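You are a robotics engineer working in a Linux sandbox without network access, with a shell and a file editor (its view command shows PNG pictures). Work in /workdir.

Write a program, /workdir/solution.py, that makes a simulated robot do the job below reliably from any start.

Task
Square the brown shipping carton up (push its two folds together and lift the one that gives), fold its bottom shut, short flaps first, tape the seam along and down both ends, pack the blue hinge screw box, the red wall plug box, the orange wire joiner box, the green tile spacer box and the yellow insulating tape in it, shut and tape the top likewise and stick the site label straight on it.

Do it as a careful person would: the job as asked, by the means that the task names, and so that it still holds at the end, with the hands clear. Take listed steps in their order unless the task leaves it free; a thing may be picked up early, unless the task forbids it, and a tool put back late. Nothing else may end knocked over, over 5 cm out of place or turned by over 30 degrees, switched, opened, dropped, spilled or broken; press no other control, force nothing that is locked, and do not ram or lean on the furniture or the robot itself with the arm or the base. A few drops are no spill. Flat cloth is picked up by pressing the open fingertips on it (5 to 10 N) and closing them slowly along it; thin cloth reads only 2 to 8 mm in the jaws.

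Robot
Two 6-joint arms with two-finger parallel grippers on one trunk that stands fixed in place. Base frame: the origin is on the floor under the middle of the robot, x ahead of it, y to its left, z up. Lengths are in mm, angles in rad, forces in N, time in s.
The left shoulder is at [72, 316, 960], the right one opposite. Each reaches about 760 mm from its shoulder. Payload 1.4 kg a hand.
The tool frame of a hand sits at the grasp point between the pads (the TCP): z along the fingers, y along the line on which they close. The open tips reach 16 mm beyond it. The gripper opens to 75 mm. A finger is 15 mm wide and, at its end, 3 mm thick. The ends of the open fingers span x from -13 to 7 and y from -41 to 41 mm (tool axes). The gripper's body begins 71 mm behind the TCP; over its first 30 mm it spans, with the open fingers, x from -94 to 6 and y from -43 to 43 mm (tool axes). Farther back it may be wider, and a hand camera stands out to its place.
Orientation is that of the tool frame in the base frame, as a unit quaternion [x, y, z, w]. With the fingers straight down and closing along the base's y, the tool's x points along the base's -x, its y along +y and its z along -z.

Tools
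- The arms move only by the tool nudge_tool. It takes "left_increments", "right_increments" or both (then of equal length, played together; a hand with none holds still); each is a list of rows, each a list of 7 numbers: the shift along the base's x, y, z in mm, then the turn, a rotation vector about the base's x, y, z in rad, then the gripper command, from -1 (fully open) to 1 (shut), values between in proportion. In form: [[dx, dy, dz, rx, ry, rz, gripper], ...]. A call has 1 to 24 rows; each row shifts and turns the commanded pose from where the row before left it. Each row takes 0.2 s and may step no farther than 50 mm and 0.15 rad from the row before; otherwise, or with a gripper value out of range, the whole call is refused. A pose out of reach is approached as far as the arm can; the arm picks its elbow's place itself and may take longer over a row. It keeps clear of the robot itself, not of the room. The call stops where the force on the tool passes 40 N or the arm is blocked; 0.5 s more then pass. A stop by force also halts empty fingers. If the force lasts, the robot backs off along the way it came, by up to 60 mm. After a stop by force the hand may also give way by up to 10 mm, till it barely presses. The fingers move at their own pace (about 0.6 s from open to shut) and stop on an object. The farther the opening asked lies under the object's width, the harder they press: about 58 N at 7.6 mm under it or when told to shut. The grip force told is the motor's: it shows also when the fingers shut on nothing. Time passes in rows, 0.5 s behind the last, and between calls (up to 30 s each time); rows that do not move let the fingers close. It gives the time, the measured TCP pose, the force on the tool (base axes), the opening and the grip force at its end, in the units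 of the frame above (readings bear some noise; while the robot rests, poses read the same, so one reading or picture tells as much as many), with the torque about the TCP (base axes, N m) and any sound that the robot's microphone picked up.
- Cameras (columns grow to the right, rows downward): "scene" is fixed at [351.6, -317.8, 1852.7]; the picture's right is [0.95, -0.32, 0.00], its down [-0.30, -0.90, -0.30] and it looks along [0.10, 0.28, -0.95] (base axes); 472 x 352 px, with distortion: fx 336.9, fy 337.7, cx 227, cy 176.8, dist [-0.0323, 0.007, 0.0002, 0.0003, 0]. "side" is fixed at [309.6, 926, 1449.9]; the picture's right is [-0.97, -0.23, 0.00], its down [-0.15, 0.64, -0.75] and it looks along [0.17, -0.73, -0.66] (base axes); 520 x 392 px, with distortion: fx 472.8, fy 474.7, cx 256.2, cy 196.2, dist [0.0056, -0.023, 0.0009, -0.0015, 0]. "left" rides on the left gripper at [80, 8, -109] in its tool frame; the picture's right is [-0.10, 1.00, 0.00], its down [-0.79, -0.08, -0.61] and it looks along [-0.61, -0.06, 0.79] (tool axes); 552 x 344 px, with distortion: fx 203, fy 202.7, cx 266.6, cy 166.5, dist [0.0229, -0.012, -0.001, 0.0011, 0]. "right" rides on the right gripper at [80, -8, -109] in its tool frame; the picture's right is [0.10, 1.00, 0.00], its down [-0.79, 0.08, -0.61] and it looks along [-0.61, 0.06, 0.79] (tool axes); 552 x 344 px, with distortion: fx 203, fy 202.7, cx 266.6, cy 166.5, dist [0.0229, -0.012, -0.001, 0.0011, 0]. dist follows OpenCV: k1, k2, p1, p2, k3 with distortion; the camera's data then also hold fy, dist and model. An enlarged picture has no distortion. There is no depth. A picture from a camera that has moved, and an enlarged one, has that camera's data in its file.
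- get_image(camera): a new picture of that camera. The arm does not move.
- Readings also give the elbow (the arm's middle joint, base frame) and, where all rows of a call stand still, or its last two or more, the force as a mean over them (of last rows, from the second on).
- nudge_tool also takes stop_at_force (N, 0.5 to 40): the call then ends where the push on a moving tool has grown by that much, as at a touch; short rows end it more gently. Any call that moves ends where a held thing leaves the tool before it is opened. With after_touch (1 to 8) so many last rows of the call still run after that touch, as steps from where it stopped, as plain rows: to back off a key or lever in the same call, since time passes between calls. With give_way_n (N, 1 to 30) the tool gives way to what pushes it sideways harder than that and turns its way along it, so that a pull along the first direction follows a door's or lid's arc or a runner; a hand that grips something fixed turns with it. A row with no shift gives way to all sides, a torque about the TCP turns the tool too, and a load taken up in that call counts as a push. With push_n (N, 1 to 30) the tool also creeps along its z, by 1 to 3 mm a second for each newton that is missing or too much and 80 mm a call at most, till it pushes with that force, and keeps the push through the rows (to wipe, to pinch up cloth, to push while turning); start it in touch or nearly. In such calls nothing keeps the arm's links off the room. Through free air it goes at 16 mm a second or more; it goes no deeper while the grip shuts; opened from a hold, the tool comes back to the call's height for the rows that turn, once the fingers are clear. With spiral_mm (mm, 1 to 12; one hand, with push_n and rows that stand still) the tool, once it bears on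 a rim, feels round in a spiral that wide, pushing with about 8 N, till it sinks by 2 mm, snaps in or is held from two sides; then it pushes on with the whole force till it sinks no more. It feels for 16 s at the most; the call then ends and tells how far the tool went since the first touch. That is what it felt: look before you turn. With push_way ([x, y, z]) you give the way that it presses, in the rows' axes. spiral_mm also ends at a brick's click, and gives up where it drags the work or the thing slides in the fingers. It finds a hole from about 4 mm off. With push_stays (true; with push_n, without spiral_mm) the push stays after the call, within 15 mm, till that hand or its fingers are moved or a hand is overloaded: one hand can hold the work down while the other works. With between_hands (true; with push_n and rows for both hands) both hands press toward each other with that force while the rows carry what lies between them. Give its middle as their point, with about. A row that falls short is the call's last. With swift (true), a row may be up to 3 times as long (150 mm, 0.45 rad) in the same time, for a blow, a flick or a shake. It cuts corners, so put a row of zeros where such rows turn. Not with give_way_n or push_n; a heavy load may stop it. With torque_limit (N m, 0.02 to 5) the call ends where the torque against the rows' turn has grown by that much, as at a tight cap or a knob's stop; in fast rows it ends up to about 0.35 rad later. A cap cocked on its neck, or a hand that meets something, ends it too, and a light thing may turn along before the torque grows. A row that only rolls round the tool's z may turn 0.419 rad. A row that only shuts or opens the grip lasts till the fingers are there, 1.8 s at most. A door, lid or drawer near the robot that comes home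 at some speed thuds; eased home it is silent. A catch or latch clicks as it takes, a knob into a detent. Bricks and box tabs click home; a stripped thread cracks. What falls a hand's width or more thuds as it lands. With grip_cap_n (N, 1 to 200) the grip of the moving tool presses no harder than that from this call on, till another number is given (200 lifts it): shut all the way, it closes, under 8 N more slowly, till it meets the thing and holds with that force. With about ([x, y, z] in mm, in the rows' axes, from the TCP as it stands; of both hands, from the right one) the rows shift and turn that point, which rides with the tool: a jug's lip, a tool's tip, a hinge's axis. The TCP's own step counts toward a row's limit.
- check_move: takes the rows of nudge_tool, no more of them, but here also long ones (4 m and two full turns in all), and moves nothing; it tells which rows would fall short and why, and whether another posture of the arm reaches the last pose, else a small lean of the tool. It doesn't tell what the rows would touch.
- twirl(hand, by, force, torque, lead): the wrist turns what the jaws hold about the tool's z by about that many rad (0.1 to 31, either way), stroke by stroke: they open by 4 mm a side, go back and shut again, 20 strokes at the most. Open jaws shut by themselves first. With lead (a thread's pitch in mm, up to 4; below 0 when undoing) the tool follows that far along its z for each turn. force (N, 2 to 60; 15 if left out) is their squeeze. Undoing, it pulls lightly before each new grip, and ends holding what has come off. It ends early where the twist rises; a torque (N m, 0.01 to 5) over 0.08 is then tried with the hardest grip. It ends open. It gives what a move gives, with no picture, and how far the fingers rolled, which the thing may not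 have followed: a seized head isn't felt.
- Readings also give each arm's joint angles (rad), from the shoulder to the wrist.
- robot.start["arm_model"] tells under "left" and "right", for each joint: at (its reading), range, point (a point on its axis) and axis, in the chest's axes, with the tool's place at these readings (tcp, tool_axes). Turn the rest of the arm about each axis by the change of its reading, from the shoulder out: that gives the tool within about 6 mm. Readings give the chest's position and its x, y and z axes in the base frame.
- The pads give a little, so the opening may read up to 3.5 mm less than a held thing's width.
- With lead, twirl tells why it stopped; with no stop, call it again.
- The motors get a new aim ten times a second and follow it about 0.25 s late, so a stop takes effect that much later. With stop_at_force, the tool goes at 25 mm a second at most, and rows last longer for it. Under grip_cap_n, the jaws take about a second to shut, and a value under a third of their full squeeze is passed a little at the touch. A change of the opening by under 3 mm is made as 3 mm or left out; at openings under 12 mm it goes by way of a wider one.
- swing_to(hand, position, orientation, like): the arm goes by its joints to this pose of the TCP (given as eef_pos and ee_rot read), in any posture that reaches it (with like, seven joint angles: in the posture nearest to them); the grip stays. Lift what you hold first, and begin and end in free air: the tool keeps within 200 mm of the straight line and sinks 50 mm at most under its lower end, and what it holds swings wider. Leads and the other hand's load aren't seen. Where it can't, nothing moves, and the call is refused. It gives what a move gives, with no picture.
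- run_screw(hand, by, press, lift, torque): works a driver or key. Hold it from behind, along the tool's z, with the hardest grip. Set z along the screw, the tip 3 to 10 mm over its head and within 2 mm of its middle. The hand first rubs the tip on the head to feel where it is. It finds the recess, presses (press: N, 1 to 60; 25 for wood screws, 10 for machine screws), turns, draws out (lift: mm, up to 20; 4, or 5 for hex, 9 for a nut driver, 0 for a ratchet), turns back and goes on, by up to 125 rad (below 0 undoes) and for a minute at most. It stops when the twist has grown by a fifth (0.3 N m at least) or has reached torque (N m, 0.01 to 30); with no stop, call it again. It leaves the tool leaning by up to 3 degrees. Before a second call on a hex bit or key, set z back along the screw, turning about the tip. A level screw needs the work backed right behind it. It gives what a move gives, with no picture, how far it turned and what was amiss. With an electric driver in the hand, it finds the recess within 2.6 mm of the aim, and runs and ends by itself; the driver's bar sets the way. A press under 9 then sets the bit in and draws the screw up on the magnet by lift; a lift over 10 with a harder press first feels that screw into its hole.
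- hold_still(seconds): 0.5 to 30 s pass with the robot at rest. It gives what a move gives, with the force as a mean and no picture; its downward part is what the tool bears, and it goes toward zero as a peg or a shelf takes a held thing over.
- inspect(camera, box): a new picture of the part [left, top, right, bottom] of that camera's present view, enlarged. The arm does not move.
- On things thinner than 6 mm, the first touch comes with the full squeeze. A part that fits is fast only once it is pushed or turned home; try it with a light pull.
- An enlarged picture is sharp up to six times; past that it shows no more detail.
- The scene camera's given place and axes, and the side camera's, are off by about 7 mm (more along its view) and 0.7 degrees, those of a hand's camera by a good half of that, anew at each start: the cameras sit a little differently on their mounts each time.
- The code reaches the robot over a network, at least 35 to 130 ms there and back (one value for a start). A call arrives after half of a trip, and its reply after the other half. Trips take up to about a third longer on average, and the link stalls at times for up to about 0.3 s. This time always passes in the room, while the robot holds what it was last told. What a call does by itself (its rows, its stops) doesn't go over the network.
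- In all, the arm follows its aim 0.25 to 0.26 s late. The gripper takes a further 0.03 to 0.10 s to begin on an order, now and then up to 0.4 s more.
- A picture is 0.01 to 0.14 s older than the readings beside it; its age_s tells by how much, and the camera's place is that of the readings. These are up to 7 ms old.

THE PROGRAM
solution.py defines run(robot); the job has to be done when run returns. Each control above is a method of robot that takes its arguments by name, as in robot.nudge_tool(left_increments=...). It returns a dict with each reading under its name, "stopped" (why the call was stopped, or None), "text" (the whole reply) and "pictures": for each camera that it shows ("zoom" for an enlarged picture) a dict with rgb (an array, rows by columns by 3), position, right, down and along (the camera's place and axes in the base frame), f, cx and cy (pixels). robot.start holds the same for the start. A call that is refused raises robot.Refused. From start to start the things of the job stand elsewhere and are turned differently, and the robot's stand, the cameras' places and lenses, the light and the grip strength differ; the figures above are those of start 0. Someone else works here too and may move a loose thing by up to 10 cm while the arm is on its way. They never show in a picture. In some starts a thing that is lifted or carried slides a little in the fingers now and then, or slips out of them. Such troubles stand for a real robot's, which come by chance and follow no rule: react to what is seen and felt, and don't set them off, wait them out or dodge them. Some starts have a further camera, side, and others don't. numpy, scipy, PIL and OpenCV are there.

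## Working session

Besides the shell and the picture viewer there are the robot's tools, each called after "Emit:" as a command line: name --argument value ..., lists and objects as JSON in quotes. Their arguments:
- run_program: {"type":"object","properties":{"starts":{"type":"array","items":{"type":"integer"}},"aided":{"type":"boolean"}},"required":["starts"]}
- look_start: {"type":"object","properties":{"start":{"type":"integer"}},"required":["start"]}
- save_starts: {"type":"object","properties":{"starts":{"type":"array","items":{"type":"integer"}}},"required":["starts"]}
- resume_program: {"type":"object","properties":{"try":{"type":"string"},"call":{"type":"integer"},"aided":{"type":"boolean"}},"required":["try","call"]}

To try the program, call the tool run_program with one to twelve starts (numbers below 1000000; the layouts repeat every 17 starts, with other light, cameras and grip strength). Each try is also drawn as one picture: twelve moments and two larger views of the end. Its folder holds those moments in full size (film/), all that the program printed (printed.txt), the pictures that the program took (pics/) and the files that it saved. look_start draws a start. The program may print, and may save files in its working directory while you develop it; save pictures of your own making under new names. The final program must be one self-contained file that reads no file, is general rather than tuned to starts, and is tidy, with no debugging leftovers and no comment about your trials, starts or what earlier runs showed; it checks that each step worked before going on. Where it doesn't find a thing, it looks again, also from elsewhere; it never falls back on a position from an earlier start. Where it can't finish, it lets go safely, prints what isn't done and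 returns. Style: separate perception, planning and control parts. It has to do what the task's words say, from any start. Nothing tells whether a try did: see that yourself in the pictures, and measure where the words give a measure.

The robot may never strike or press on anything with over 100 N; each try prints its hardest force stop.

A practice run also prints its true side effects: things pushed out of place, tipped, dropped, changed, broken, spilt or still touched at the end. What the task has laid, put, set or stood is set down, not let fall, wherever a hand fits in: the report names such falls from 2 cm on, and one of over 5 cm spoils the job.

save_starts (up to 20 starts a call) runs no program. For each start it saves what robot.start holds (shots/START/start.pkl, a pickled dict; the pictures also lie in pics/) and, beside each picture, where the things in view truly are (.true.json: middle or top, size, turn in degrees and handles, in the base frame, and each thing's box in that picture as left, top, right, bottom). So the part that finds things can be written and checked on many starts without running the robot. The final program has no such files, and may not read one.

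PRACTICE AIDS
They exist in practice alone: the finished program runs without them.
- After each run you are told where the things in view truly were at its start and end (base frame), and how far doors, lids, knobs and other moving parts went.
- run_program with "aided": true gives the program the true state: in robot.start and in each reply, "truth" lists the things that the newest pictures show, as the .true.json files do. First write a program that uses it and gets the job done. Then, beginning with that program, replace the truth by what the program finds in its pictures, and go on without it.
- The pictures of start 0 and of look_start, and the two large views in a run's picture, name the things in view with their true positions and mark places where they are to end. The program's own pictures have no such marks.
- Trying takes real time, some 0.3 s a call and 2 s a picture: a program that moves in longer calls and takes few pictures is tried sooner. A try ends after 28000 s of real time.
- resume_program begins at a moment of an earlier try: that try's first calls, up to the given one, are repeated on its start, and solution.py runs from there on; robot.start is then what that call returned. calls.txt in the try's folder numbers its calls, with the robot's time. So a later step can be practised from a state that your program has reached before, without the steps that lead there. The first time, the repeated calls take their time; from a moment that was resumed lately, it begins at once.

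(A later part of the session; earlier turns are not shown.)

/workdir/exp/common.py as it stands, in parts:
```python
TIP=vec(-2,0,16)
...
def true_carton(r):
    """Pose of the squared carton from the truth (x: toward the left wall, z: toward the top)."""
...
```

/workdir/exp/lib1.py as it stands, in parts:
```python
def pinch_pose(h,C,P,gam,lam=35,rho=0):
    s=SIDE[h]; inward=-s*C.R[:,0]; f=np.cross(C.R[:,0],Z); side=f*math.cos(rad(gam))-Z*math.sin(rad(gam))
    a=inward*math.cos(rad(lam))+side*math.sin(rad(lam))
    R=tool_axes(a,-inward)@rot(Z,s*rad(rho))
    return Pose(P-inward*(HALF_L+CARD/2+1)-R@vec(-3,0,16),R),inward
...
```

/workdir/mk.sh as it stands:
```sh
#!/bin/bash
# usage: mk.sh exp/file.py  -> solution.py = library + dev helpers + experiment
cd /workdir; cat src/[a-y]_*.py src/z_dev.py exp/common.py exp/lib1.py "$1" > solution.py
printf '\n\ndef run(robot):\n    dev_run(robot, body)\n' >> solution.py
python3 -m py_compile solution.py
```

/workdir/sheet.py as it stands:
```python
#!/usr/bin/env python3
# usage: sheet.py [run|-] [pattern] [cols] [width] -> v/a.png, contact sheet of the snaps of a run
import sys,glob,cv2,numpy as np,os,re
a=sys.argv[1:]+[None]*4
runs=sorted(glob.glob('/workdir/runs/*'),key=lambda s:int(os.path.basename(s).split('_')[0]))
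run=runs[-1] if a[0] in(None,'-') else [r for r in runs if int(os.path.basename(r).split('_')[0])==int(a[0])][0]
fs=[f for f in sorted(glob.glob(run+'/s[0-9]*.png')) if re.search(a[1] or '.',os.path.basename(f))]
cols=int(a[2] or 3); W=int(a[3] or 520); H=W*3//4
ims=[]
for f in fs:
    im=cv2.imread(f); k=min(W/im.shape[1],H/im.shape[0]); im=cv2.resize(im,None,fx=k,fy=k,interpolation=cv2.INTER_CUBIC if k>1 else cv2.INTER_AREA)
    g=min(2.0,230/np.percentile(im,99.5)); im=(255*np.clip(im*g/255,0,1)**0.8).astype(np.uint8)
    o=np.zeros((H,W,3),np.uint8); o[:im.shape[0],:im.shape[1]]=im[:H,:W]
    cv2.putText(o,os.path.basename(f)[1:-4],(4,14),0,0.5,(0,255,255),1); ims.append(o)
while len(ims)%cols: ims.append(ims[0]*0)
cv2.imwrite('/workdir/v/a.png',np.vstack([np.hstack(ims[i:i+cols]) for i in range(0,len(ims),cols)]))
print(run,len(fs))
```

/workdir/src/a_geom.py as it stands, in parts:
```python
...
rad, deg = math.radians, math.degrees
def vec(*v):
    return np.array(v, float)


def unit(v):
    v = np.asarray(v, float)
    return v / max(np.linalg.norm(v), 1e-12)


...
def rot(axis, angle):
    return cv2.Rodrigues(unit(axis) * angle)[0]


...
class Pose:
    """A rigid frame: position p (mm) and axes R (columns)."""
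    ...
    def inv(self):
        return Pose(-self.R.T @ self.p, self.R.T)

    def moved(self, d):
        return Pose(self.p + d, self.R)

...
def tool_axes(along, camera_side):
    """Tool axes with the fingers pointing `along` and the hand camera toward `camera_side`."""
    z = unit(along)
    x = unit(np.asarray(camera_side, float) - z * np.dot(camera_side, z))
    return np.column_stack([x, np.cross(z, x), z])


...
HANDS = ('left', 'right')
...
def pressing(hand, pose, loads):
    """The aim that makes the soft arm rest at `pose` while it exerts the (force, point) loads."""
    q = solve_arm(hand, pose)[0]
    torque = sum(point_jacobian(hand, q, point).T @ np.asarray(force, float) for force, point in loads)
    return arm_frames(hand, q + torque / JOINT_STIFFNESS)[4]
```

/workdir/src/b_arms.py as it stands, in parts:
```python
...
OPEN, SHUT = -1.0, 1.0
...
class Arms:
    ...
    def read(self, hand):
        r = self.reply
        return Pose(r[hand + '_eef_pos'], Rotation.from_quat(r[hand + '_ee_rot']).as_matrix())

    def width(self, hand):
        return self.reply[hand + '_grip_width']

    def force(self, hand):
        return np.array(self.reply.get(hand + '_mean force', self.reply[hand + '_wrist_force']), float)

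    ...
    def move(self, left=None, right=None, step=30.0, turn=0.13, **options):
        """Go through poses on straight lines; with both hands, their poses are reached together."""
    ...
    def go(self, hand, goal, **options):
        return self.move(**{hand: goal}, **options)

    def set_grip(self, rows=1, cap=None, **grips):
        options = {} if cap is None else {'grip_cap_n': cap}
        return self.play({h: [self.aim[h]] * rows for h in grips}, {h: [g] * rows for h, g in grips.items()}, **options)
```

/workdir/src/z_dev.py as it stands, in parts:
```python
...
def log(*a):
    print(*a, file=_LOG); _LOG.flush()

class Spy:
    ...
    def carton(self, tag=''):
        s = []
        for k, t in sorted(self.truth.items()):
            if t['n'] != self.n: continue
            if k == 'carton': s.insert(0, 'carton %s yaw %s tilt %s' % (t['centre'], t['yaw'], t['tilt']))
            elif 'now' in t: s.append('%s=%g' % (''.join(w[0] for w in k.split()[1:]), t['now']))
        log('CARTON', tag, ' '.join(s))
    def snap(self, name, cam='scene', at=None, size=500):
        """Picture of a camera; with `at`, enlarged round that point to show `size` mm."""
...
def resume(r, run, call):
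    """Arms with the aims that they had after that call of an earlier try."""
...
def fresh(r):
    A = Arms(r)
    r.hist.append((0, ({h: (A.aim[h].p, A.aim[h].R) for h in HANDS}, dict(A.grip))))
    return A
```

Emit:
resume_program --try "014_start8" --call 55 --aided true

```text
start 8: the program ran to its end; ended at 117 s after 16 calls; force stops 0; side effects: px carton back is still touched; px carton back top is still touched; px carton right top is still touched; picture: runs/019_start8/film.png
truly, at the start (base frame, mm): brown shipping carton middle [470.0, 0.0, 742.0], turned -90.0 degrees; blue hinge screw box middle [334.0, 324.0, 759.0], turned 128.0 degrees; brown shipping carton inside top [425.0, 0.0, 828.0], turned -90.0 degrees; red wall plug box middle [338.0, 191.0, 760.0], turned 36.0 degrees; orange wire joiner box middle [647.0, 234.0, 758.0], turned 154.0 degrees; green tile spacer box middle [455.0, 246.0, 757.0], turned -9.0 degrees; yellow insulating tape middle [480.0, 332.0, 749.0], turned 23.0 degrees; site label middle [390.0, -515.0, 815.0], turned -90.0 degrees; brown shipping carton back bottom flap middle [376.0, -170.0, 752.0], turned to 0.0 degrees (shut 90.0, open 0.0); brown shipping carton front bottom flap middle [376.0, 0.0, 742.0], turned to 0.0 degrees (shut 90.0, open 0.0); brown shipping carton back wall middle [470.0, -170.0, 752.0], turned to 178.0 degrees (shut 90.0, open 0.0); brown shipping carton left bottom flap middle [380.0, 35.0, 749.0], turned to 0.0 degrees (shut 90.0, open 0.0); brown shipping carton left wall middle [470.0, 35.0, 749.0], turned to 2.0 degrees (shut 90.0, open 0.0); brown shipping carton back top flap middle [564.0, -170.0, 752.0], turned to 0.0 degrees (shut 90.0, open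 0.0); brown shipping carton right top flap middle [560.0, -205.0, 745.0], turned to -0.0 degrees (shut 90.0, open 0.0); brown shipping carton left top flap middle [560.0, 35.0, 749.0], turned to 0.0 degrees (shut 90.0, open 0.0)
truly, at the end (base frame, mm): brown shipping carton middle [427.0, -2.0, 746.0], turned -87.0 degrees; blue hinge screw box middle [334.0, 324.0, 759.0], turned 128.0 degrees; brown shipping carton inside top [390.0, -4.0, 836.0], turned -87.0 degrees; red wall plug box middle [337.0, 193.0, 760.0], turned 35.0 degrees; orange wire joiner box middle [647.0, 234.0, 758.0], turned 154.0 degrees; green tile spacer box middle [455.0, 246.0, 757.0], turned -9.0 degrees; yellow insulating tape middle [480.0, 332.0, 749.0], turned 23.0 degrees; site label middle [390.0, -515.0, 815.0], turned -90.0 degrees; brown shipping carton back wall middle [441.0, -10.0, 919.0], turned to 93.0 degrees (shut 90.0, open 0.0); brown shipping carton right wall middle [440.0, -128.0, 832.0], turned to 87.0 degrees (shut 90.0, open 0.0); brown shipping carton back top flap middle [535.0, -6.0, 911.0], turned to 0.3 degrees (shut 90.0, open 0.0); brown shipping carton right top flap middle [530.0, -124.0, 825.0], turned to 0.1 degrees (shut 90.0, open 0.0); brown shipping carton left wall middle [429.0, 115.0, 832.0], turned to 87.0 degrees (shut 90.0, open 0.0); brown shipping carton left top flap middle [518.0, 120.0, 825.0], turned to 0.0 degrees (shut 90.0, open 0.0); brown shipping carton back bottom flap middle [348.0, -15.0, 926.0], turned to 0.2 degrees (shut 90.0, open 0.0); brown shipping carton right bottom flap middle [351.0, -132.0, 839.0], turned to 0.0 degrees (shut 90.0, open 0.0)
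truly, parts that move: brown shipping carton back bottom flap turns from 90 (shut) to 0 (open) degrees: 0 at the start, -0.1 to 0.2 on the way, 0.2 at the end; brown shipping carton front bottom flap turns from 90 (shut) to 0 (open) degrees: 0 at the start, 0 to 0 on the way, -0 at the end; brown shipping carton back wall turns from 90 (shut) to 0 (open) degrees: 178 at the start, 89.4 to 178 on the way, 93 at the end; brown shipping carton left bottom flap turns from 90 (shut) to 0 (open) degrees: 0 at the start, 0 to 1.3 on the way, 1.3 at the end; brown shipping carton left wall turns from 90 (shut) to 0 (open) degrees: 2 at the start, 2 to 90.6 on the way, 87 at the end; brown shipping carton back top flap turns from 90 (shut) to 0 (open) degrees: 0 at the start, 0 to 0.3 on the way, 0.3 at the end; brown shipping carton right top flap turns from 90 (shut) to 0 (open) degrees: -0 at the start, -0 to 0.2 on the way, 0.1 at the end; brown shipping carton left top flap turns from 90 (shut) to 0 (open) degrees: 0 at the start, 0 to 0 on the way, 0 at the end
```

```bash
cd /workdir; ./lg; ./sheet.py - . 3 480
```

```text
TRUE carton [476.9 9.1 828.6] x [-1.4 100. -0.4] z [100. 1.4 -0.1] n 8 res 0.8
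 #58 t81 nudge L [287.8 -18.2 780.2] F[0. -0.4 -0.6] w44.3 R [437.2 -255.7 832.1] F[1.1 0.3 0.1] w44.2
 travel left clear 2 -> 24 margin 0.26
 #59 t94 nudge L [544.1 55. 1022.2] F[-0.8 1.1 0.3] w44.3 R [436.9 -255.6 831.8] F[-0.9 -0.4 0.4] w44.2
 #60 t97 nudge L [471.8 173.4 856.7] F[0.4 -1. -1.7] w44.3 R [436.8 -255.8 831.8] F[0.2 -0.4 0. ] w44.2
 travel right clear 52 -> 24 margin 0.28
 #61 t104 nudge L [471.5 173.5 855. ] F[0.5 -1. -0.9] w44.3 R [478.8 -158.7 856.8] F[1.5 -0.5 1.3] w44.2
 #62 t106 nudge L [466.4 145.3 858.1] F[-0.6 6.3 0. ] w44.4 R [472.1 -129.8 857.8] F[0.6 -7.3 -0.9] w44.3
TRUE carton [482.1 8.7 828.8] x [-2.6 100. -0.1] z [100. 2.6 0.1] n 9 res 0.7
CARTON carton [482.0, 8.0, 742.0] yaw -88.0 tilt 0 bbf=-0.1 bw=89.8 lbf=1.3 ltf=0 lw=90.2 rbf=0 rtf=0 rw=90.2
 #64 t108 nudge L [468.4 145.3 869.1] F[1.6 5.5 -2.5] w44.3 R [474.9 -130. 870.4] F[2.1 -4.6 -2.8] w44.2
TRUE carton [484. 8.5 839.7] x [-3. 100. -0.8] z [99.9 3. -1.1] n 9 res 0.6
 #66 t113 nudge L [434.8 91.1 933. ] F[-2. -0.1 0.2] w44.3 R [435.3 -149.2 933.6] F[-2.1 1.6 -0.3] w44.2
TRUE carton [426.6 -7.4 828.6] x [-5. 99.9 1.2] z [99.9 5. -0. ] n 9 res 3.4
 #68 t115 nudge L [473.8 76.3 929.8] F[-4.5 -0.6 7.6] w43.9 R [482.9 -142.1 922.8] F[-6.4 1.4 6.8] w43.7
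TRUE carton [434.7 -7.8 832.9] x [-4.5 99.9 1.7] z [99.5 4.7 -8.6] n 9 res 4.7
 #70 t117 nudge L [472.6 82. 929.9] F[-2.3 -4.4 7.5] w44.0 R [483.2 -144.5 922.2] F[2.1 3.1 7.4] w44.0 right hand out of reach, approached as far as the arm can: row 4 (row 4: joint 4 at its end (1 is at the shoulder); short by 7.0 mm and 0.017 rad)
CARTON carton [427.0, -2.0, 746.0] yaw -87.0 tilt 5 bbf=0.2 btf=0.3 bw=93 ltf=0 lw=87 rbf=0 rtf=0.1 rw=87
TRUE carton [434.3 -7. 832.5] x [-4.8 99.9 1.5] z [99.5 4.9 -8.2] n 9 res 4.0
/workdir/runs/019_start8 6
```

View /workdir/v/a.png

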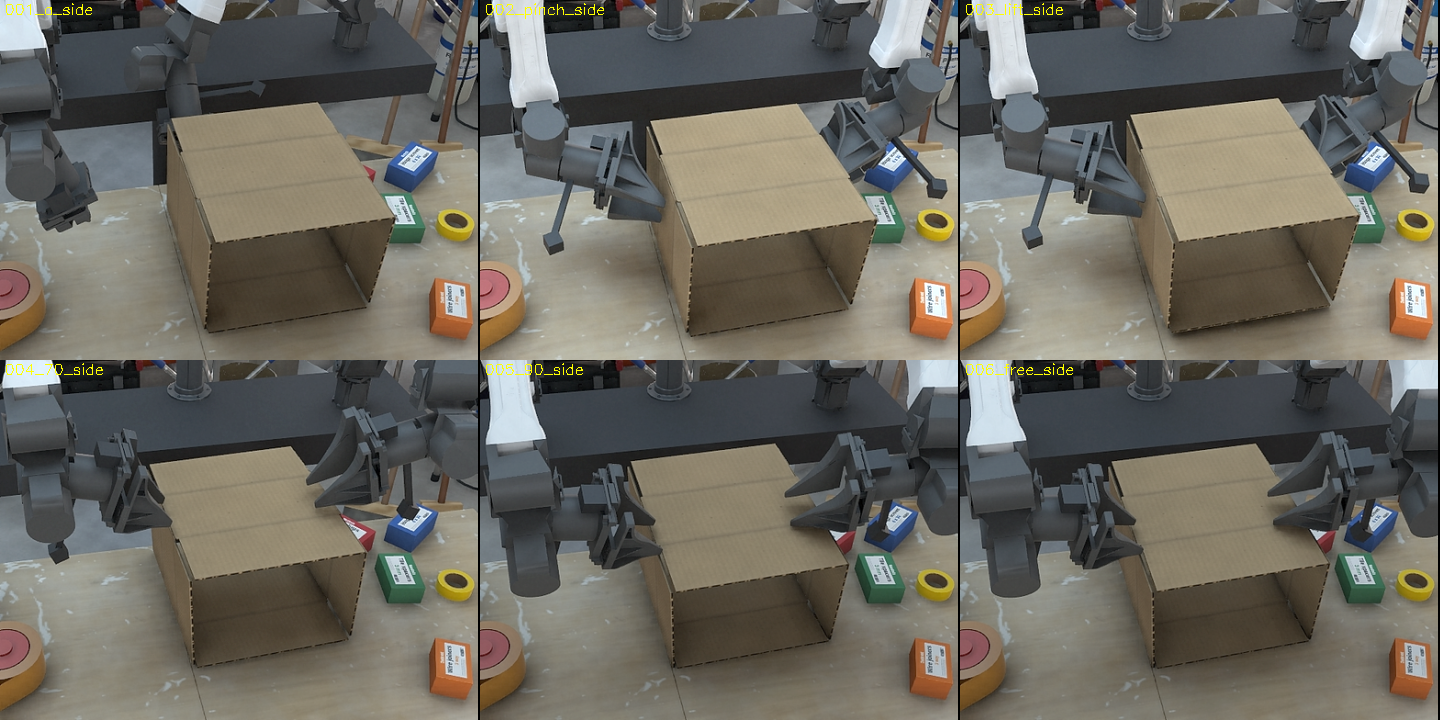

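```bash
cd /workdir; cat > exp/h3.py <<'E'
def rel(r,A,C,tag):
    s=tag
    for h in HANDS:
        T=C.inv()*A.read(h); w=A.width(h)
        s+=' | %s'%h[0]+' '.join(str(T*vec(-3,k*(w/2+1.5),16)) for k in(-1,1))+' lam %.0f'%deg(math.acos(abs(T.R[0,2])))
    log(s)
def body(r):
    A=resume(r,19,62)
    r.snap('a','side',(450,-30,870),700); C=true_carton(r); rel(r,A,C,'0')
    F=7;g0=24;lam=22
    C=Pose((476.9,9.1,828.6),np.column_stack([unit((-.014,1,0)),np.cross(unit((1,.014,0)),unit((-.014,1,0))),unit((1,.014,0))]))
    com=C.R.T@Z*25
    corners=np.array([[0,y,z] for y in(-88.5,88.5) for z in(-137,137)])
    for th in (0,8,16,24,32,40,50,60):
        R=rot(C.R[:,0],rad(th))@C.R; low=(Pose((0,0,0),R)*corners)[:,2].min()
        D=Pose((C.p[0],C.p[1],755-low),R)
        g={}
        for h in HANDS:
            T,i=pinch_pose(h,D,D*com,g0+th,lam,0); g[h]=pressing(h,T,[(i*F+Z*0.6,T*TIP)])
        A.move(**g,step=12,turn=0.07)
        r.snap('t%d'%th,'side',(450,-30,870),700); K=true_carton(r); r.carton(); rel(r,A,K,'th%d'%th)
E
./mk.sh exp/h3.py && echo ok
```

```text
ok
```

Emit:
resume_program --try "019_start8" --call 62 --aided true

```text
start 8: the program ran to its end; ended at 118 s after 18 calls; force stops 0; side effects: none; picture: runs/020_start8/film.png
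truly, at the start (base frame, mm): brown shipping carton middle [470.0, 0.0, 742.0], turned -90.0 degrees; blue hinge screw box middle [334.0, 324.0, 759.0], turned 128.0 degrees; brown shipping carton inside top [425.0, 0.0, 828.0], turned -90.0 degrees; red wall plug box middle [338.0, 191.0, 760.0], turned 36.0 degrees; orange wire joiner box middle [647.0, 234.0, 758.0], turned 154.0 degrees; green tile spacer box middle [455.0, 246.0, 757.0], turned -9.0 degrees; yellow insulating tape middle [480.0, 332.0, 749.0], turned 23.0 degrees; site label middle [390.0, -515.0, 815.0], turned -90.0 degrees; brown shipping carton back bottom flap middle [376.0, -170.0, 752.0], turned to 0.0 degrees (shut 90.0, open 0.0); brown shipping carton front bottom flap middle [376.0, 0.0, 742.0], turned to 0.0 degrees (shut 90.0, open 0.0); brown shipping carton back wall middle [470.0, -170.0, 752.0], turned to 178.0 degrees (shut 90.0, open 0.0); brown shipping carton left bottom flap middle [380.0, 35.0, 749.0], turned to 0.0 degrees (shut 90.0, open 0.0); brown shipping carton left wall middle [470.0, 35.0, 749.0], turned to 2.0 degrees (shut 90.0, open 0.0); brown shipping carton back top flap middle [564.0, -170.0, 752.0], turned to 0.0 degrees (shut 90.0, open 0.0); brown shipping carton right top flap middle [560.0, -205.0, 745.0], turned to -0.0 degrees (shut 90.0, open 0.0); brown shipping carton left top flap middle [560.0, 35.0, 749.0], turned to 0.0 degrees (shut 90.0, open 0.0)
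truly, at the end (base frame, mm): brown shipping carton middle [486.0, -3.0, 742.0], turned -87.0 degrees; blue hinge screw box middle [334.0, 324.0, 759.0], turned 128.0 degrees; brown shipping carton inside top [442.0, -6.0, 828.0], turned -87.0 degrees; red wall plug box middle [337.0, 193.0, 760.0], turned 35.0 degrees; orange wire joiner box middle [647.0, 234.0, 758.0], turned 154.0 degrees; green tile spacer box middle [455.0, 246.0, 757.0], turned -9.0 degrees; yellow insulating tape middle [480.0, 332.0, 749.0], turned 23.0 degrees; site label middle [390.0, -515.0, 815.0], turned -90.0 degrees; brown shipping carton back wall middle [486.0, -1.0, 915.0], turned to 89.4 degrees (shut 90.0, open 0.0); brown shipping carton right wall middle [492.0, -124.0, 829.0], turned to 90.6 degrees (shut 90.0, open 0.0); brown shipping carton left wall middle [480.0, 119.0, 829.0], turned to 90.6 degrees (shut 90.0, open 0.0); brown shipping carton back top flap middle [580.0, 3.0, 915.0], turned to 0.1 degrees (shut 90.0, open 0.0); brown shipping carton left top flap middle [570.0, 124.0, 829.0], turned to 0.0 degrees (shut 90.0, open 0.0); brown shipping carton right top flap middle [582.0, -120.0, 829.0], turned to 0.0 degrees (shut 90.0, open 0.0); brown shipping carton back bottom flap middle [392.0, -6.0, 915.0], turned to 0.1 degrees (shut 90.0, open 0.0); brown shipping carton right bottom flap middle [402.0, -128.0, 829.0], turned to 0.0 degrees (shut 90.0, open 0.0)
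truly, parts that move: brown shipping carton back bottom flap turns from 90 (shut) to 0 (open) degrees: 0 at the start, -0.1 to 0.1 on the way, 0.1 at the end; brown shipping carton front bottom flap turns from 90 (shut) to 0 (open) degrees: 0 at the start, 0 to 0 on the way, -0 at the end; brown shipping carton back wall turns from 90 (shut) to 0 (open) degrees: 178 at the start, 79.4 to 178 on the way, 89.4 at the end; brown shipping carton left bottom flap turns from 90 (shut) to 0 (open) degrees: 0 at the start, 0 to 1.3 on the way, 1.3 at the end; brown shipping carton left wall turns from 90 (shut) to 0 (open) degrees: 2 at the start, 2 to 100.6 on the way, 90.6 at the end; brown shipping carton back top flap turns from 90 (shut) to 0 (open) degrees: 0 at the start, 0 to 0.1 on the way, 0.1 at the end; brown shipping carton right top flap turns from 90 (shut) to 0 (open) degrees: -0 at the start, -0 to -0 on the way, 0 at the end; brown shipping carton left top flap turns from 90 (shut) to 0 (open) degrees: 0 at the start, 0 to 0 on the way, 0 at the end
```

```bash
cd /workdir; ./lg
```

```text
TRUE carton [482.1 8.7 828.8] x [-2.6 100. -0.1] z [100. 2.6 0.1] n 9 res 0.7
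0 | l[121. 6.5 -19.6] [120.7 50. -0.7] lam 19 | r[-122.1 49.3 -1.4] [-122. 6. -20.6] lam 21
 #65 t108 nudge L [467.8 145.4 869.1] F[-0.1 7.5 -1. ] w44.3 R [474.5 -129.9 869.5] F[2.2 -6.5 -0.9] w44.2
TRUE carton [484.3 8.8 839.5] x [-3. 100. -0.5] z [100. 3. -0.2] n 9 res 0.7
CARTON carton [484.0, 8.0, 753.0] yaw -88.0 tilt 0 bbf=-0.1 bw=90 lbf=1.3 ltf=0 lw=90 rbf=0 rtf=0 rw=90
th0 | l[121. 7.5 -19.9] [120.6 50.7 -0.7] lam 19 | r[-122.8 49.8 -1.5] [-122.3 6.6 -20.5] lam 22
 #67 t109 nudge L [471.1 145.5 884.7] F[0.5 6.1 -0.7] w44.3 R [476.4 -129.4 886.6] F[-0.2 -6.1 -2.4] w44.2
TRUE carton [482.6 8.9 854.5] x [-2.3 100. -0.7] z [98.9 2.2 -14.4] n 9 res 1.0
CARTON carton [470.0, 9.0, 769.0] yaw -89.0 tilt 8 bbf=-0.1 bw=90.6 lbf=1.3 ltf=0 lw=89.4 rbf=0 rtf=0 rw=89.4
th8 | l[120.9 6.7 -19.9] [120.2 49.9 -0.6] lam 21 | r[-122.7 50. -1.3] [-122.1 6.7 -20.3] lam 22
 #69 t111 nudge L [475.7 145.7 900.1] F[1. 5.8 -1.1] w44.3 R [482.2 -129.5 901.9] F[-0.4 -5.1 -2.9] w44.2
TRUE carton [483.4 8.8 868.7] x [-3. 100. -0.6] z [95.9 2.7 -28.2] n 9 res 1.5
CARTON carton [459.0, 9.0, 785.0] yaw -88.0 tilt 16 bbf=-0.1 bw=90.9 lbf=1.3 ltf=0 lw=89.1 rbf=0 rtf=0 rw=89.1
th16 | l[121.3 6.9 -19.8] [120.4 50.1 -0.5] lam 21 | r[-122.8 50. -1.6] [-122.1 6.8 -20.6] lam 22
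 #71 t112 nudge L [479.3 145.4 912.7] F[-0.6 5.5 -0.9] w44.3 R [484.7 -129.8 913. ] F[1. -4.6 -1. ] w44.2
TRUE carton [482.1 8.4 880.7] x [-2.9 100. -0.8] z [91. 2.3 -41.4] n 9 res 1.3
CARTON carton [446.0, 8.0, 801.0] yaw -88.0 tilt 24 bbf=-0.1 bw=91 lbf=1.3 ltf=0 lw=89 rbf=0 rtf=0 rw=89
th24 | l[121.3 7.5 -19.7] [120.2 50.7 -0.5] lam 21 | r[-123. 48.6 -1.8] [-122. 5.2 -20.4] lam 22
 #73 t114 nudge L [484.9 145.2 930.1] F[-2.6 3.6 -0.8] w44.3 R [489. -129.7 927.2] F[-0.5 -4.5 -0.5] w44.3
TRUE carton [486.5 11.7 854. ] x [-5.3 99.8 3.7] z [98. 5.9 -18.9] n 9 res 2.0
CARTON carton [470.0, 16.0, 769.0] yaw -87.0 tilt 11 bbf=-0.1 bw=91.3 lbf=1.3 ltf=0 lw=88.7 rbf=0 rtf=0 rw=88.7
th32 | l[120.5 52.2 -23.4] [119.5 85.9 9.7] lam 18 | r[-123. 90.2 -0.1] [-122.5 56.6 -33.4] lam 25
 #75 t115 nudge L [486. 142. 936.4] F[-2.6 5.3 -1. ] w44.4 R [489.9 -126.1 936.9] F[-2.3 -4.2 1. ] w44.2
TRUE carton [489.1 2.4 842.8] x [-3.7 99.7 7.4] z [99.9 3.9 -2.5] n 9 res 13.7
CARTON carton [487.0, -5.0, 756.0] yaw -88.0 tilt 7 bbf=-0.1 bw=79.4 lbf=1.3 ltf=0 lw=100.6 rbf=0 rtf=0 rw=100.6
th40 | l[130. 70.5 -20.1] [129.9 93. 21.6] lam 16 | r[-104.8 110.7 15.7] [-106. 88.1 -25.7] lam 25
 #77 t117 nudge L [486.1 128.7 946.7] F[-3.2 -0.9 -1.1] w44.3 R [487. -109.9 949.4] F[-1.3 0.1 -0.7] w44.2
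TRUE carton [486. -0.5 828.6] x [-4.9 99.9 -0.7] z [99.9 4.9 0.1] n 9 res 1.8
CARTON carton [486.0, -3.0, 742.0] yaw -87.0 tilt 0 bbf=0.1 btf=0.1 bw=88.4 ltf=0 lw=91.6 rbf=0 rtf=0 rw=91.6
th50 | l[114. 109.6 -16.6] [110.3 123.7 28.4] lam 18 | r[-93.8 125.3 18.7] [-94.1 111. -26.3] lam 17
 #79 t118 nudge L [488.4 125.3 947.1] F[-2.4 -0.8 -0.4] w44.3 R [490.3 -108.4 948.1] F[-3.2 0.4 -0.6] w44.2
TRUE carton [486.1 -2.1 828.7] x [-4.9 99.9 -0.3] z [99.9 4.9 -0.1] n 9 res 0.9
CARTON carton [486.0, -3.0, 742.0] yaw -87.0 tilt 0 bbf=0.1 btf=0.1 bw=89.4 ltf=0 lw=90.6 rbf=0 rtf=0 rw=90.6
th60 | l[112.6 114. -16.1] [108.8 119.8 30.7] lam 17 | r[-90.3 120.1 22.4] [-90.8 114.3 -24.5] lam 17
```

```bash
cd /workdir; cat > exp/h3.py <<'E'
def rel(r,A,C,tag):
    s=tag
    for h in HANDS:
        T=C.inv()*A.read(h); w=A.width(h)
        s+=' | %s'%h[0]+' '.join(str(T*vec(-3,k*(w/2+1.5),16)) for k in(-1,1))+' lam %.0f'%deg(math.acos(abs(T.R[0,2])))
    log(s)
def body(r):
    A=resume(r,19,62)
    F=7;g0=24;lam=22
    C=Pose((476.9,9.1,828.6),np.column_stack([unit((-.014,1,0)),np.cross(unit((1,.014,0)),unit((-.014,1,0))),unit((1,.014,0))]))
    com=C.R.T@Z*25
    corners=np.array([[0,y,z] for y in(-88.5,88.5) for z in(-137,137)])
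    for th,up,lam in ((0,15,22),(0,40,22),(0,60,22),(0,80,22),(0,100,22),(12,70,18),(24,50,14),(32,30,14),(40,30,14),(50,30,14),(60,30,14)):
        R=rot(C.R[:,0],rad(th))@C.R; low=(Pose((0,0,0),R)*corners)[:,2].min()
        D=Pose((C.p[0],C.p[1],740+up-low),R)
        g={}
        for h in HANDS:
            T,i=pinch_pose(h,D,D*com,g0+th,lam,0); g[h]=pressing(h,T,[(i*F+Z*0.6,T*TIP)])
        A.move(**g,step=12,turn=0.07)
        r.snap('t%d'%th,'side',(450,-30,870),700); K=true_carton(r); rel(r,A,K,'th%d up%d'%(th,up))
E
./mk.sh exp/h3.py && echo ok
```

```text
ok
```

Emit:
resume_program --try "019_start8" --call 62 --aided true

```text
start 8: the program ran to its end; ended at 122 s after 23 calls; force stops 0; side effects: px carton right is still touched; px carton left is still touched; picture: runs/021_start8/film.png
truly, at the start (base frame, mm): brown shipping carton middle [470.0, 0.0, 742.0], turned -90.0 degrees; blue hinge screw box middle [334.0, 324.0, 759.0], turned 128.0 degrees; brown shipping carton inside top [425.0, 0.0, 828.0], turned -90.0 degrees; red wall plug box middle [338.0, 191.0, 760.0], turned 36.0 degrees; orange wire joiner box middle [647.0, 234.0, 758.0], turned 154.0 degrees; green tile spacer box middle [455.0, 246.0, 757.0], turned -9.0 degrees; yellow insulating tape middle [480.0, 332.0, 749.0], turned 23.0 degrees; site label middle [390.0, -515.0, 815.0], turned -90.0 degrees; brown shipping carton back bottom flap middle [376.0, -170.0, 752.0], turned to 0.0 degrees (shut 90.0, open 0.0); brown shipping carton front bottom flap middle [376.0, 0.0, 742.0], turned to 0.0 degrees (shut 90.0, open 0.0); brown shipping carton back wall middle [470.0, -170.0, 752.0], turned to 178.0 degrees (shut 90.0, open 0.0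); brown shipping carton left bottom flap middle [380.0, 35.0, 749.0], turned to 0.0 degrees (shut 90.0, open 0.0); brown shipping carton left wall middle [470.0, 35.0, 749.0], turned to 2.0 degrees (shut 90.0, open 0.0); brown shipping carton back top flap middle [564.0, -170.0, 752.0], turned to 0.0 degrees (shut 90.0, open 0.0); brown shipping carton right top flap middle [560.0, -205.0, 745.0], turned to -0.0 degrees (shut 90.0, open 0.0); brown shipping carton left top flap middle [560.0, 35.0, 749.0], turned to 0.0 degrees (shut 90.0, open 0.0)
truly, at the end (base frame, mm): brown shipping carton middle [405.0, 8.0, 882.0], turned -87.0 degrees; blue hinge screw box middle [334.0, 324.0, 759.0], turned 128.0 degrees; brown shipping carton inside top [457.0, 11.0, 965.0], turned -87.0 degrees; red wall plug box middle [337.0, 193.0, 760.0], turned 35.0 degrees; orange wire joiner box middle [647.0, 234.0, 758.0], turned 154.0 degrees; green tile spacer box middle [455.0, 246.0, 757.0], turned -9.0 degrees; yellow insulating tape middle [480.0, 332.0, 749.0], turned 23.0 degrees; site label middle [390.0, -515.0, 815.0], turned -90.0 degrees; brown shipping carton right wall middle [486.0, -113.0, 928.0], turned to 87.8 degrees (shut 90.0, open 0.0); brown shipping carton left wall middle [475.0, 130.0, 925.0], turned to 87.8 degrees (shut 90.0, open 0.0); brown shipping carton left bottom flap middle [429.0, 128.0, 1003.0], turned to 1.3 degrees (shut 90.0, open 0.0); brown shipping carton right bottom flap middle [440.0, -114.0, 1005.0], turned to 0.0 degrees (shut 90.0, open 0.0); brown shipping carton right top flap middle [531.0, -112.0, 851.0], turned to 0.0 degrees (shut 90.0, open 0.0); brown shipping carton left top flap middle [520.0, 131.0, 848.0], turned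 to 0.0 degrees (shut 90.0, open 0.0); brown shipping carton back wall middle [555.0, 9.0, 971.0], turned to 92.2 degrees (shut 90.0, open 0.0); brown shipping carton back bottom flap middle [507.0, 8.0, 1052.0], turned to -0.1 degrees (shut 90.0, open 0.0)
truly, parts that move: brown shipping carton back bottom flap turns from 90 (shut) to 0 (open) degrees: 0 at the start, -0.1 to 0 on the way, -0.1 at the end; brown shipping carton front bottom flap turns from 90 (shut) to 0 (open) degrees: 0 at the start, 0 to 0 on the way, 0 at the end; brown shipping carton back wall turns from 90 (shut) to 0 (open) degrees: 178 at the start, 89.8 to 178 on the way, 92.2 at the end; brown shipping carton left bottom flap turns from 90 (shut) to 0 (open) degrees: 0 at the start, 0 to 1.3 on the way, 1.3 at the end; brown shipping carton left wall turns from 90 (shut) to 0 (open) degrees: 2 at the start, 2 to 90.2 on the way, 87.8 at the end; brown shipping carton back top flap turns from 90 (shut) to 0 (open) degrees: 0 at the start, 0 to 0 on the way, 0 at the end; brown shipping carton right top flap turns from 90 (shut) to 0 (open) degrees: -0 at the start, -0 to -0 on the way, 0 at the end; brown shipping carton left top flap turns from 90 (shut) to 0 (open) degrees: 0 at the start, 0 to 0 on the way, 0 at the end
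```

```bash
cd /workdir; ./lg
```

```text
 #63 t107 nudge L [468.4 145.4 869.1] F[1. 6. -2.6] w44.3 R [474.3 -130.2 871.4] F[3. -5.6 -1.6] w44.2
TRUE carton [484.2 8.4 840.3] x [-2.6 100. -1. ] z [100. 2.6 -0.4] n 10 res 0.6
th0 up15 | l[121.3 7.2 -19.6] [120.7 50.5 -0.5] lam 20 | r[-122.9 50.3 -1.3] [-122.3 7.1 -20.2] lam 22
 #66 t109 nudge L [467.9 145.2 893.5] F[1.2 6.5 -1.2] w44.3 R [474.8 -129.8 895.2] F[1.2 -6.3 -2.1] w44.2
TRUE carton [483.7 8.6 864.8] x [-2.7 100. -0.7] z [100. 2.7 -0.9] n 10 res 0.6
th0 up40 | l[121. 6.8 -19.6] [120.4 50. -0.4] lam 20 | r[-122.6 50. -0.6] [-122. 6.6 -19.2] lam 22
 #68 t110 nudge L [467.1 145.6 912.2] F[1.4 5. -1.8] w44.3 R [473.3 -130. 913.8] F[1.1 -5.3 -2.9] w44.2
TRUE carton [482.4 8.6 882.8] x [-2.7 100. -0.7] z [99.9 2.7 -1.7] n 9 res 0.7
th0 up60 | l[121.3 7.2 -19.3] [120.8 50.5 -0.2] lam 20 | r[-122.8 50.4 -1.1] [-122.3 7.1 -19.7] lam 22
 #70 t111 nudge L [466.7 145.5 931.5] F[-0.3 6.3 -2. ] w44.3 R [472.2 -130.3 933.6] F[0.7 -5.5 -2.2] w44.2
TRUE carton [481.6 8.5 902. ] x [-2.4 100. -0.8] z [100. 2.4 -1.9] n 9 res 0.6
th0 up80 | l[121.3 7.4 -19.2] [120.8 50.7 -0.2] lam 20 | r[-123. 50.9 -1.2] [-122.5 7.5 -19.7] lam 22
 #72 t113 nudge L [467.2 145.5 950.8] F[0.3 6.7 -1.6] w44.3 R [472.4 -130.3 953.1] F[0.2 -5.8 -1.5] w44.2
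TRUE carton [481.8 8.5 921.6] x [-2.3 100. -0.8] z [100. 2.3 -1.7] n 9 res 0.7
th0 up100 | l[121.3 7.2 -19.1] [120.7 50.4 0. ] lam 20 | r[-123. 50.8 -1. ] [-122.6 7.4 -19.6] lam 21
 #74 t114 nudge L [475.2 145.2 951. ] F[-1.4 5.6 -0.6] w44.3 R [480.3 -130.4 953.3] F[-2.5 -5. 0.5] w44.2
TRUE carton [483.3 8.3 921.5] x [-2.6 100. -1. ] z [97.7 2.3 -21.4] n 9 res 1.0
th12 up70 | l[121.1 6.6 -19. ] [120.1 49.8 0.1] lam 17 | r[-123.2 49.5 -1.7] [-122.3 6.1 -20.2] lam 18
 #76 t116 nudge L [481. 144.9 950.2] F[-2.4 4. -0.4] w44.3 R [486.6 -129.8 951.6] F[-3.3 -4.8 -0.8] w44.2
TRUE carton [482.7 8.3 921.4] x [-3.1 99.9 -1.4] z [91.2 2.3 -40.9] n 9 res 2.9
th24 up50 | l[120.7 6.6 -19.2] [119.1 49.9 -0.1] lam 13 | r[-122.9 47.2 -1.5] [-121.8 3.9 -20.2] lam 14
 #78 t117 nudge L [484.3 144.7 940.9] F[0.2 5.9 -1.8] w44.3 R [489.4 -129.9 941.4] F[-3.6 -3.2 0.6] w44.2
TRUE carton [481.9 8.1 912.5] x [-3.2 99.9 -1.3] z [84.8 2. -53. ] n 9 res 2.4
th32 up30 | l[120.6 6.8 -19.5] [119.1 50. -0.2] lam 13 | r[-122.8 46.2 -1.4] [-121.7 2.9 -20.1] lam 14
 #80 t119 nudge L [487.1 144.8 947.7] F[-2.6 5.3 -1.2] w44.3 R [492.3 -129.6 947. ] F[-1.1 -4.4 -0.6] w44.2
TRUE carton [481.3 8.3 920. ] x [-3.6 99.9 -0.9] z [77.3 2.2 -63.4] n 9 res 2.3
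th40 up30 | l[120.4 6.9 -19.3] [119. 50. 0.] lam 13 | r[-122.7 45.4 -1.1] [-121.6 2.2 -20.1] lam 14
 #82 t120 nudge L [492.1 145. 951.3] F[-3.2 3.5 -0.6] w44.3 R [497.2 -129.1 949.7] F[-0.5 -6.2 -1.3] w44.2
TRUE carton [481.7 8.3 925.5] x [-3.8 99.9 -0.5] z [64.9 2.1 -76. ] n 9 res 2.5
th50 up30 | l[120.6 6.7 -19.1] [119.1 49.8 0.2] lam 13 | r[-122.3 44.7 -0.8] [-121.1 1.4 -19.7] lam 14
 #84 t122 nudge L [494.6 144.9 949.3] F[-3.1 3.3 -0.9] w44.3 R [499. -129.3 947.4] F[-2.2 -4.7 -0.7] w44.2
TRUE carton [480.1 8.3 926.4] x [-3.9 99.9 -0.8] z [50.8 1.3 -86.1] n 9 res 3.0
th60 up30 | l[120.4 6.8 -19.7] [118.7 49.9 -0.3] lam 14 | r[-122.7 43.3 0.2] [-121.5 0.1 -18.8] lam 14
```

```bash
cd /workdir; cat > exp/h4.py <<'E'
def body(r):
    A=fresh(r); h='left'
    p=vec(430,520,740)
    A.set_grip(left=SHUT,cap=20)
    def R_of(tx,ty):
        return tool_axes(-Z,-X)@rot(Y,rad(tx))@rot(X,rad(ty))
    def low(R,w):
        c=np.array([[x,y,16] for x in(-9,5) for y in(-w/2-3,w/2+3)]); return c[np.argmin((c@R.T)[:,2]+1e-3*c[:,0])]
    for w,tx,ty in [(0,0,0),(0,18,0),(0,24,0),(0,32,0),(0,-15,0),(0,-25,0),(0,-35,0),(0,-43,0),(0,0,15),(0,0,25),(0,0,35),(0,0,45),(0,0,55),(0,-25,30)]:
        R=R_of(tx,ty); c=low(R,w); T=Pose(p-R@c,R)
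        A.go(h,T.moved(Z*25)); A.go(h,pressing(h,T,[(-Z*10,p)]),step=8)
        a=A.read(h)*c; d=Y if ty==0 else X
        A.go(h,pressing(h,T,[(-Z*10+d*5,p)]),step=5); b=A.read(h)*c
        Rm=A.read(h).R
        log('LEAN',tx,ty,'cam z %.2f'%Rm[2,0],'true lean x %.0f y %.0f'%(deg(math.asin(Rm[2,0])),deg(math.asin(Rm[2,1]))),'at',a,'moved',b-a,'F',A.force(h))
        A.go(h,A.read(h).moved(Z*25))
E
./mk.sh exp/h4.py && echo ok
```

```text
ok
```

Emit:
run_program --starts '[8]' --aided true

```text
start 8: the program ran to its end; ended at 92 s after 57 calls; force stops 0; side effects: none; picture: runs/022_start8/film.png
truly, at the start (base frame, mm): brown shipping carton middle [470.0, 0.0, 742.0], turned -90.0 degrees; blue hinge screw box middle [334.0, 324.0, 759.0], turned 128.0 degrees; brown shipping carton inside top [425.0, 0.0, 828.0], turned -90.0 degrees; red wall plug box middle [338.0, 191.0, 760.0], turned 36.0 degrees; orange wire joiner box middle [647.0, 234.0, 758.0], turned 154.0 degrees; green tile spacer box middle [455.0, 246.0, 757.0], turned -9.0 degrees; yellow insulating tape middle [480.0, 332.0, 749.0], turned 23.0 degrees; site label middle [390.0, -515.0, 815.0], turned -90.0 degrees; brown shipping carton back bottom flap middle [376.0, -170.0, 752.0], turned to 0.0 degrees (shut 90.0, open 0.0); brown shipping carton front bottom flap middle [376.0, 0.0, 742.0], turned to 0.0 degrees (shut 90.0, open 0.0); brown shipping carton back wall middle [470.0, -170.0, 752.0], turned to 178.0 degrees (shut 90.0, open 0.0); brown shipping carton left bottom flap middle [380.0, 35.0, 749.0], turned to 0.0 degrees (shut 90.0, open 0.0); brown shipping carton left wall middle [470.0, 35.0, 749.0], turned to 2.0 degrees (shut 90.0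, open 0.0); brown shipping carton back top flap middle [564.0, -170.0, 752.0], turned to 0.0 degrees (shut 90.0, open 0.0); brown shipping carton right top flap middle [560.0, -205.0, 745.0], turned to -0.0 degrees (shut 90.0, open 0.0); brown shipping carton left top flap middle [560.0, 35.0, 749.0], turned to 0.0 degrees (shut 90.0, open 0.0)
truly, at the end (base frame, mm): brown shipping carton middle [470.0, 0.0, 742.0], turned -90.0 degrees; blue hinge screw box middle [334.0, 324.0, 759.0], turned 128.0 degrees; brown shipping carton inside top [425.0, 0.0, 828.0], turned -90.0 degrees; red wall plug box middle [338.0, 191.0, 760.0], turned 36.0 degrees; orange wire joiner box middle [647.0, 234.0, 758.0], turned 154.0 degrees; green tile spacer box middle [455.0, 246.0, 757.0], turned -9.0 degrees; yellow insulating tape middle [480.0, 332.0, 749.0], turned 23.0 degrees; site label middle [390.0, -515.0, 815.0], turned -90.0 degrees; brown shipping carton back bottom flap middle [376.0, -170.0, 752.0], turned to 0.0 degrees (shut 90.0, open 0.0); brown shipping carton front bottom flap middle [376.0, 0.0, 742.0], turned to 0.0 degrees (shut 90.0, open 0.0); brown shipping carton back wall middle [470.0, -170.0, 752.0], turned to 178.0 degrees (shut 90.0, open 0.0); brown shipping carton left bottom flap middle [380.0, 35.0, 749.0], turned to 0.0 degrees (shut 90.0, open 0.0); brown shipping carton left wall middle [470.0, 35.0, 749.0], turned to 2.0 degrees (shut 90.0, open 0.0); brown shipping carton back top flap middle [564.0, -170.0, 752.0], turned to 0.0 degrees (shut 90.0, open 0.0); brown shipping carton right top flap middle [560.0, -205.0, 745.0], turned to -0.0 degrees (shut 90.0, open 0.0); brown shipping carton front top flap middle [564.0, 0.0, 742.0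], turned to 0.0 degrees (shut 90.0, open 0.0)
truly, parts that move: brown shipping carton back bottom flap turns from 90 (shut) to 0 (open) degrees: 0 at the start, 0 to 0 on the way, 0 at the end; brown shipping carton front bottom flap turns from 90 (shut) to 0 (open) degrees: 0 at the start, 0 to 0 on the way, 0 at the end; brown shipping carton back wall turns from 90 (shut) to 0 (open) degrees: 178 at the start, 178 to 178 on the way, 178 at the end; brown shipping carton left bottom flap turns from 90 (shut) to 0 (open) degrees: 0 at the start, 0 to 0 on the way, 0 at the end; brown shipping carton left wall turns from 90 (shut) to 0 (open) degrees: 2 at the start, 2 to 2 on the way, 2 at the end; brown shipping carton back top flap turns from 90 (shut) to 0 (open) degrees: 0 at the start, 0 to 0 on the way, 0 at the end; brown shipping carton right top flap turns from 90 (shut) to 0 (open) degrees: -0 at the start, -0 to -0 on the way, -0 at the end; brown shipping carton left top flap turns from 90 (shut) to 0 (open) degrees: 0 at the start, 0 to 0 on the way, 0 at the end
```

```bash
cd /workdir; ./lg | grep -v '#'
```

```text
LEAN 0 0 cam z 0.00 true lean x 0 y 4 at [421.8 512.6 716.3] moved [5. 29.1 1.2] F [-1.9 -0.8 1.5]
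LEAN 18 0 cam z 0.24 true lean x 14 y 4 at [437.1 519. 708.5] moved [6. 27.6 -1. ] F [-3.9 -3. 0.7]
LEAN 24 0 cam z 0.35 true lean x 20 y 4 at [421.4 507.9 704. ] moved [4.3 24.6 2.4] F [0.5 0.2 -1.3]
LEAN 32 0 cam z 0.45 true lean x 27 y 3 at [406.6 513.5 716.8] moved [-6.9 6. -10.3] F [-3.7 -2.2 1. ]
LEAN -15 0 cam z -0.21 true lean x -12 y 3 at [409.2 504.9 717. ] moved [4.4 32.5 2.3] F [-2.4 -2.4 0.3]
LEAN -25 0 cam z -0.34 true lean x -20 y 3 at [398.7 501.1 713.8] moved [5. 32. 4.] F [-0.1 -0.7 -0.6]
LEAN -35 0 cam z -0.48 true lean x -28 y 2 at [391. 497.2 710.4] moved [6.5 33.6 5. ] F [1. 0.3 0.3]
LEAN -43 0 cam z -0.57 true lean x -35 y 2 at [388.3 495.4 705.6] moved [3.3 32.3 3.7] F [-0.6 0.6 0. ]
LEAN 0 15 cam z -0.12 true lean x -7 y -13 at [428.8 522.1 716.8] moved [31.3 4.4 -3.6] F [-3. -2.9 1.3]
LEAN 0 25 cam z -0.13 true lean x -7 y -21 at [430.7 526.9 710.7] moved [32.4 6.7 -1.2] F [-1.6 -1.2 -0.1]
LEAN 0 35 cam z -0.13 true lean x -8 y -29 at [419.1 523.8 700.9] moved [31.2 7.7 1. ] F [0.1 0.1 1.6]
LEAN 0 45 cam z -0.11 true lean x -7 y -37 at [423.7 516.6 713.1] moved [1.1 -6.1 -5.2] F [-1.2 -2.1 0.1]
LEAN 0 55 cam z -0.10 true lean x -6 y -42 at [416.3 503.5 725.9] moved [-7.2 -6.7 -5.6] F [-0.2 0.2 -0.3]
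LEAN -25 30 cam z -0.47 true lean x -28 y -22 at [417.5 525.4 714.1] moved [25.1 6.7 1.1] F [-0.2 0.2 -1.3]
```

```bash
cd /workdir; sed -i 's/p=vec(430,520,740)/p=vec(430,60,751)/; s/-Z\*10+d\*5/-Z*14+d*4.5/; s/-Z\*10,p/-Z*14,p/' exp/h4.py; ./mk.sh exp/h4.py && echo ok
```

```text
ok
```

Emit:
run_program --starts '[8]'

```text
start 8: the program ran to its end; ended at 110 s after 57 calls; force stops 1, the hardest at 42 N; side effects: none; picture: runs/023_start8/film.png
truly, at the start (base frame, mm): brown shipping carton middle [470.0, 0.0, 742.0], turned -90.0 degrees; blue hinge screw box middle [334.0, 324.0, 759.0], turned 128.0 degrees; brown shipping carton inside top [425.0, 0.0, 828.0], turned -90.0 degrees; red wall plug box middle [338.0, 191.0, 760.0], turned 36.0 degrees; orange wire joiner box middle [647.0, 234.0, 758.0], turned 154.0 degrees; green tile spacer box middle [455.0, 246.0, 757.0], turned -9.0 degrees; yellow insulating tape middle [480.0, 332.0, 749.0], turned 23.0 degrees; site label middle [390.0, -515.0, 815.0], turned -90.0 degrees; brown shipping carton back bottom flap middle [376.0, -170.0, 752.0], turned to 0.0 degrees (shut 90.0, open 0.0); brown shipping carton front bottom flap middle [376.0, 0.0, 742.0], turned to 0.0 degrees (shut 90.0, open 0.0); brown shipping carton back wall middle [470.0, -170.0, 752.0], turned to 178.0 degrees (shut 90.0, open 0.0); brown shipping carton left bottom flap middle [380.0, 35.0, 749.0], turned to 0.0 degrees (shut 90.0, open 0.0); brown shipping carton left wall middle [470.0, 35.0, 749.0], turned to 2.0 degrees (shut 90.0, open 0.0); brown shipping carton back top flap middle [564.0, -170.0, 752.0], turned to 0.0 degrees (shut 90.0, open 0.0); brown shipping carton right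 top flap middle [560.0, -205.0, 745.0], turned to -0.0 degrees (shut 90.0, open 0.0); brown shipping carton left top flap middle [560.0, 35.0, 749.0], turned to 0.0 degrees (shut 90.0, open 0.0)
truly, at the end (base frame, mm): brown shipping carton middle [455.0, 18.0, 742.0], turned -87.0 degrees; blue hinge screw box middle [334.0, 324.0, 759.0], turned 128.0 degrees; brown shipping carton inside top [410.0, 15.0, 828.0], turned -87.0 degrees; red wall plug box middle [338.0, 191.0, 760.0], turned 36.0 degrees; orange wire joiner box middle [647.0, 234.0, 758.0], turned 154.0 degrees; green tile spacer box middle [455.0, 246.0, 757.0], turned -9.0 degrees; yellow insulating tape middle [480.0, 332.0, 749.0], turned 23.0 degrees; site label middle [390.0, -515.0, 815.0], turned -90.0 degrees; brown shipping carton left wall middle [453.0, 53.0, 749.0], turned to 2.0 degrees (shut 90.0, open 0.0); brown shipping carton left bottom flap middle [363.0, 48.0, 748.0], turned to 0.2 degrees (shut 90.0, open 0.0); brown shipping carton front bottom flap middle [361.0, 12.0, 742.0], turned to 0.0 degrees (shut 90.0, open 0.0); brown shipping carton left top flap middle [543.0, 57.0, 749.0], turned to 0.0 degrees (shut 90.0, open 0.0); brown shipping carton front top flap middle [548.0, 23.0, 742.0], turned to 0.0 degrees (shut 90.0, open 0.0); brown shipping carton back bottom flap middle [370.0, -157.0, 752.0], turned to 0.0 degrees (shut 90.0, open 0.0); brown shipping carton back wall middle [464.0, -152.0, 752.0], turned to 178.0 degrees (shut 90.0, open 0.0); brown shipping carton back top flap middle [558.0, -147.0, 752.0], turned to 0.0 degrees (shut 90.0, open 0.0)
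truly, parts that move: brown shipping carton back bottom flap turns from 90 (shut) to 0 (open) degrees: 0 at the start, 0 to 0 on the way, 0 at the end; brown shipping carton front bottom flap turns from 90 (shut) to 0 (open) degrees: 0 at the start, 0 to 0 on the way, 0 at the end; brown shipping carton back wall turns from 90 (shut) to 0 (open) degrees: 178 at the start, 178 to 178 on the way, 178 at the end; brown shipping carton left bottom flap turns from 90 (shut) to 0 (open) degrees: 0 at the start, 0 to 0.3 on the way, 0.2 at the end; brown shipping carton left wall turns from 90 (shut) to 0 (open) degrees: 2 at the start, 2 to 2 on the way, 2 at the end; brown shipping carton back top flap turns from 90 (shut) to 0 (open) degrees: 0 at the start, 0 to 0 on the way, 0 at the end; brown shipping carton right top flap turns from 90 (shut) to 0 (open) degrees: -0 at the start, -0 to -0 on the way, -0 at the end; brown shipping carton left top flap turns from 90 (shut) to 0 (open) degrees: 0 at the start, 0 to 0 on the way, 0 at the end
```

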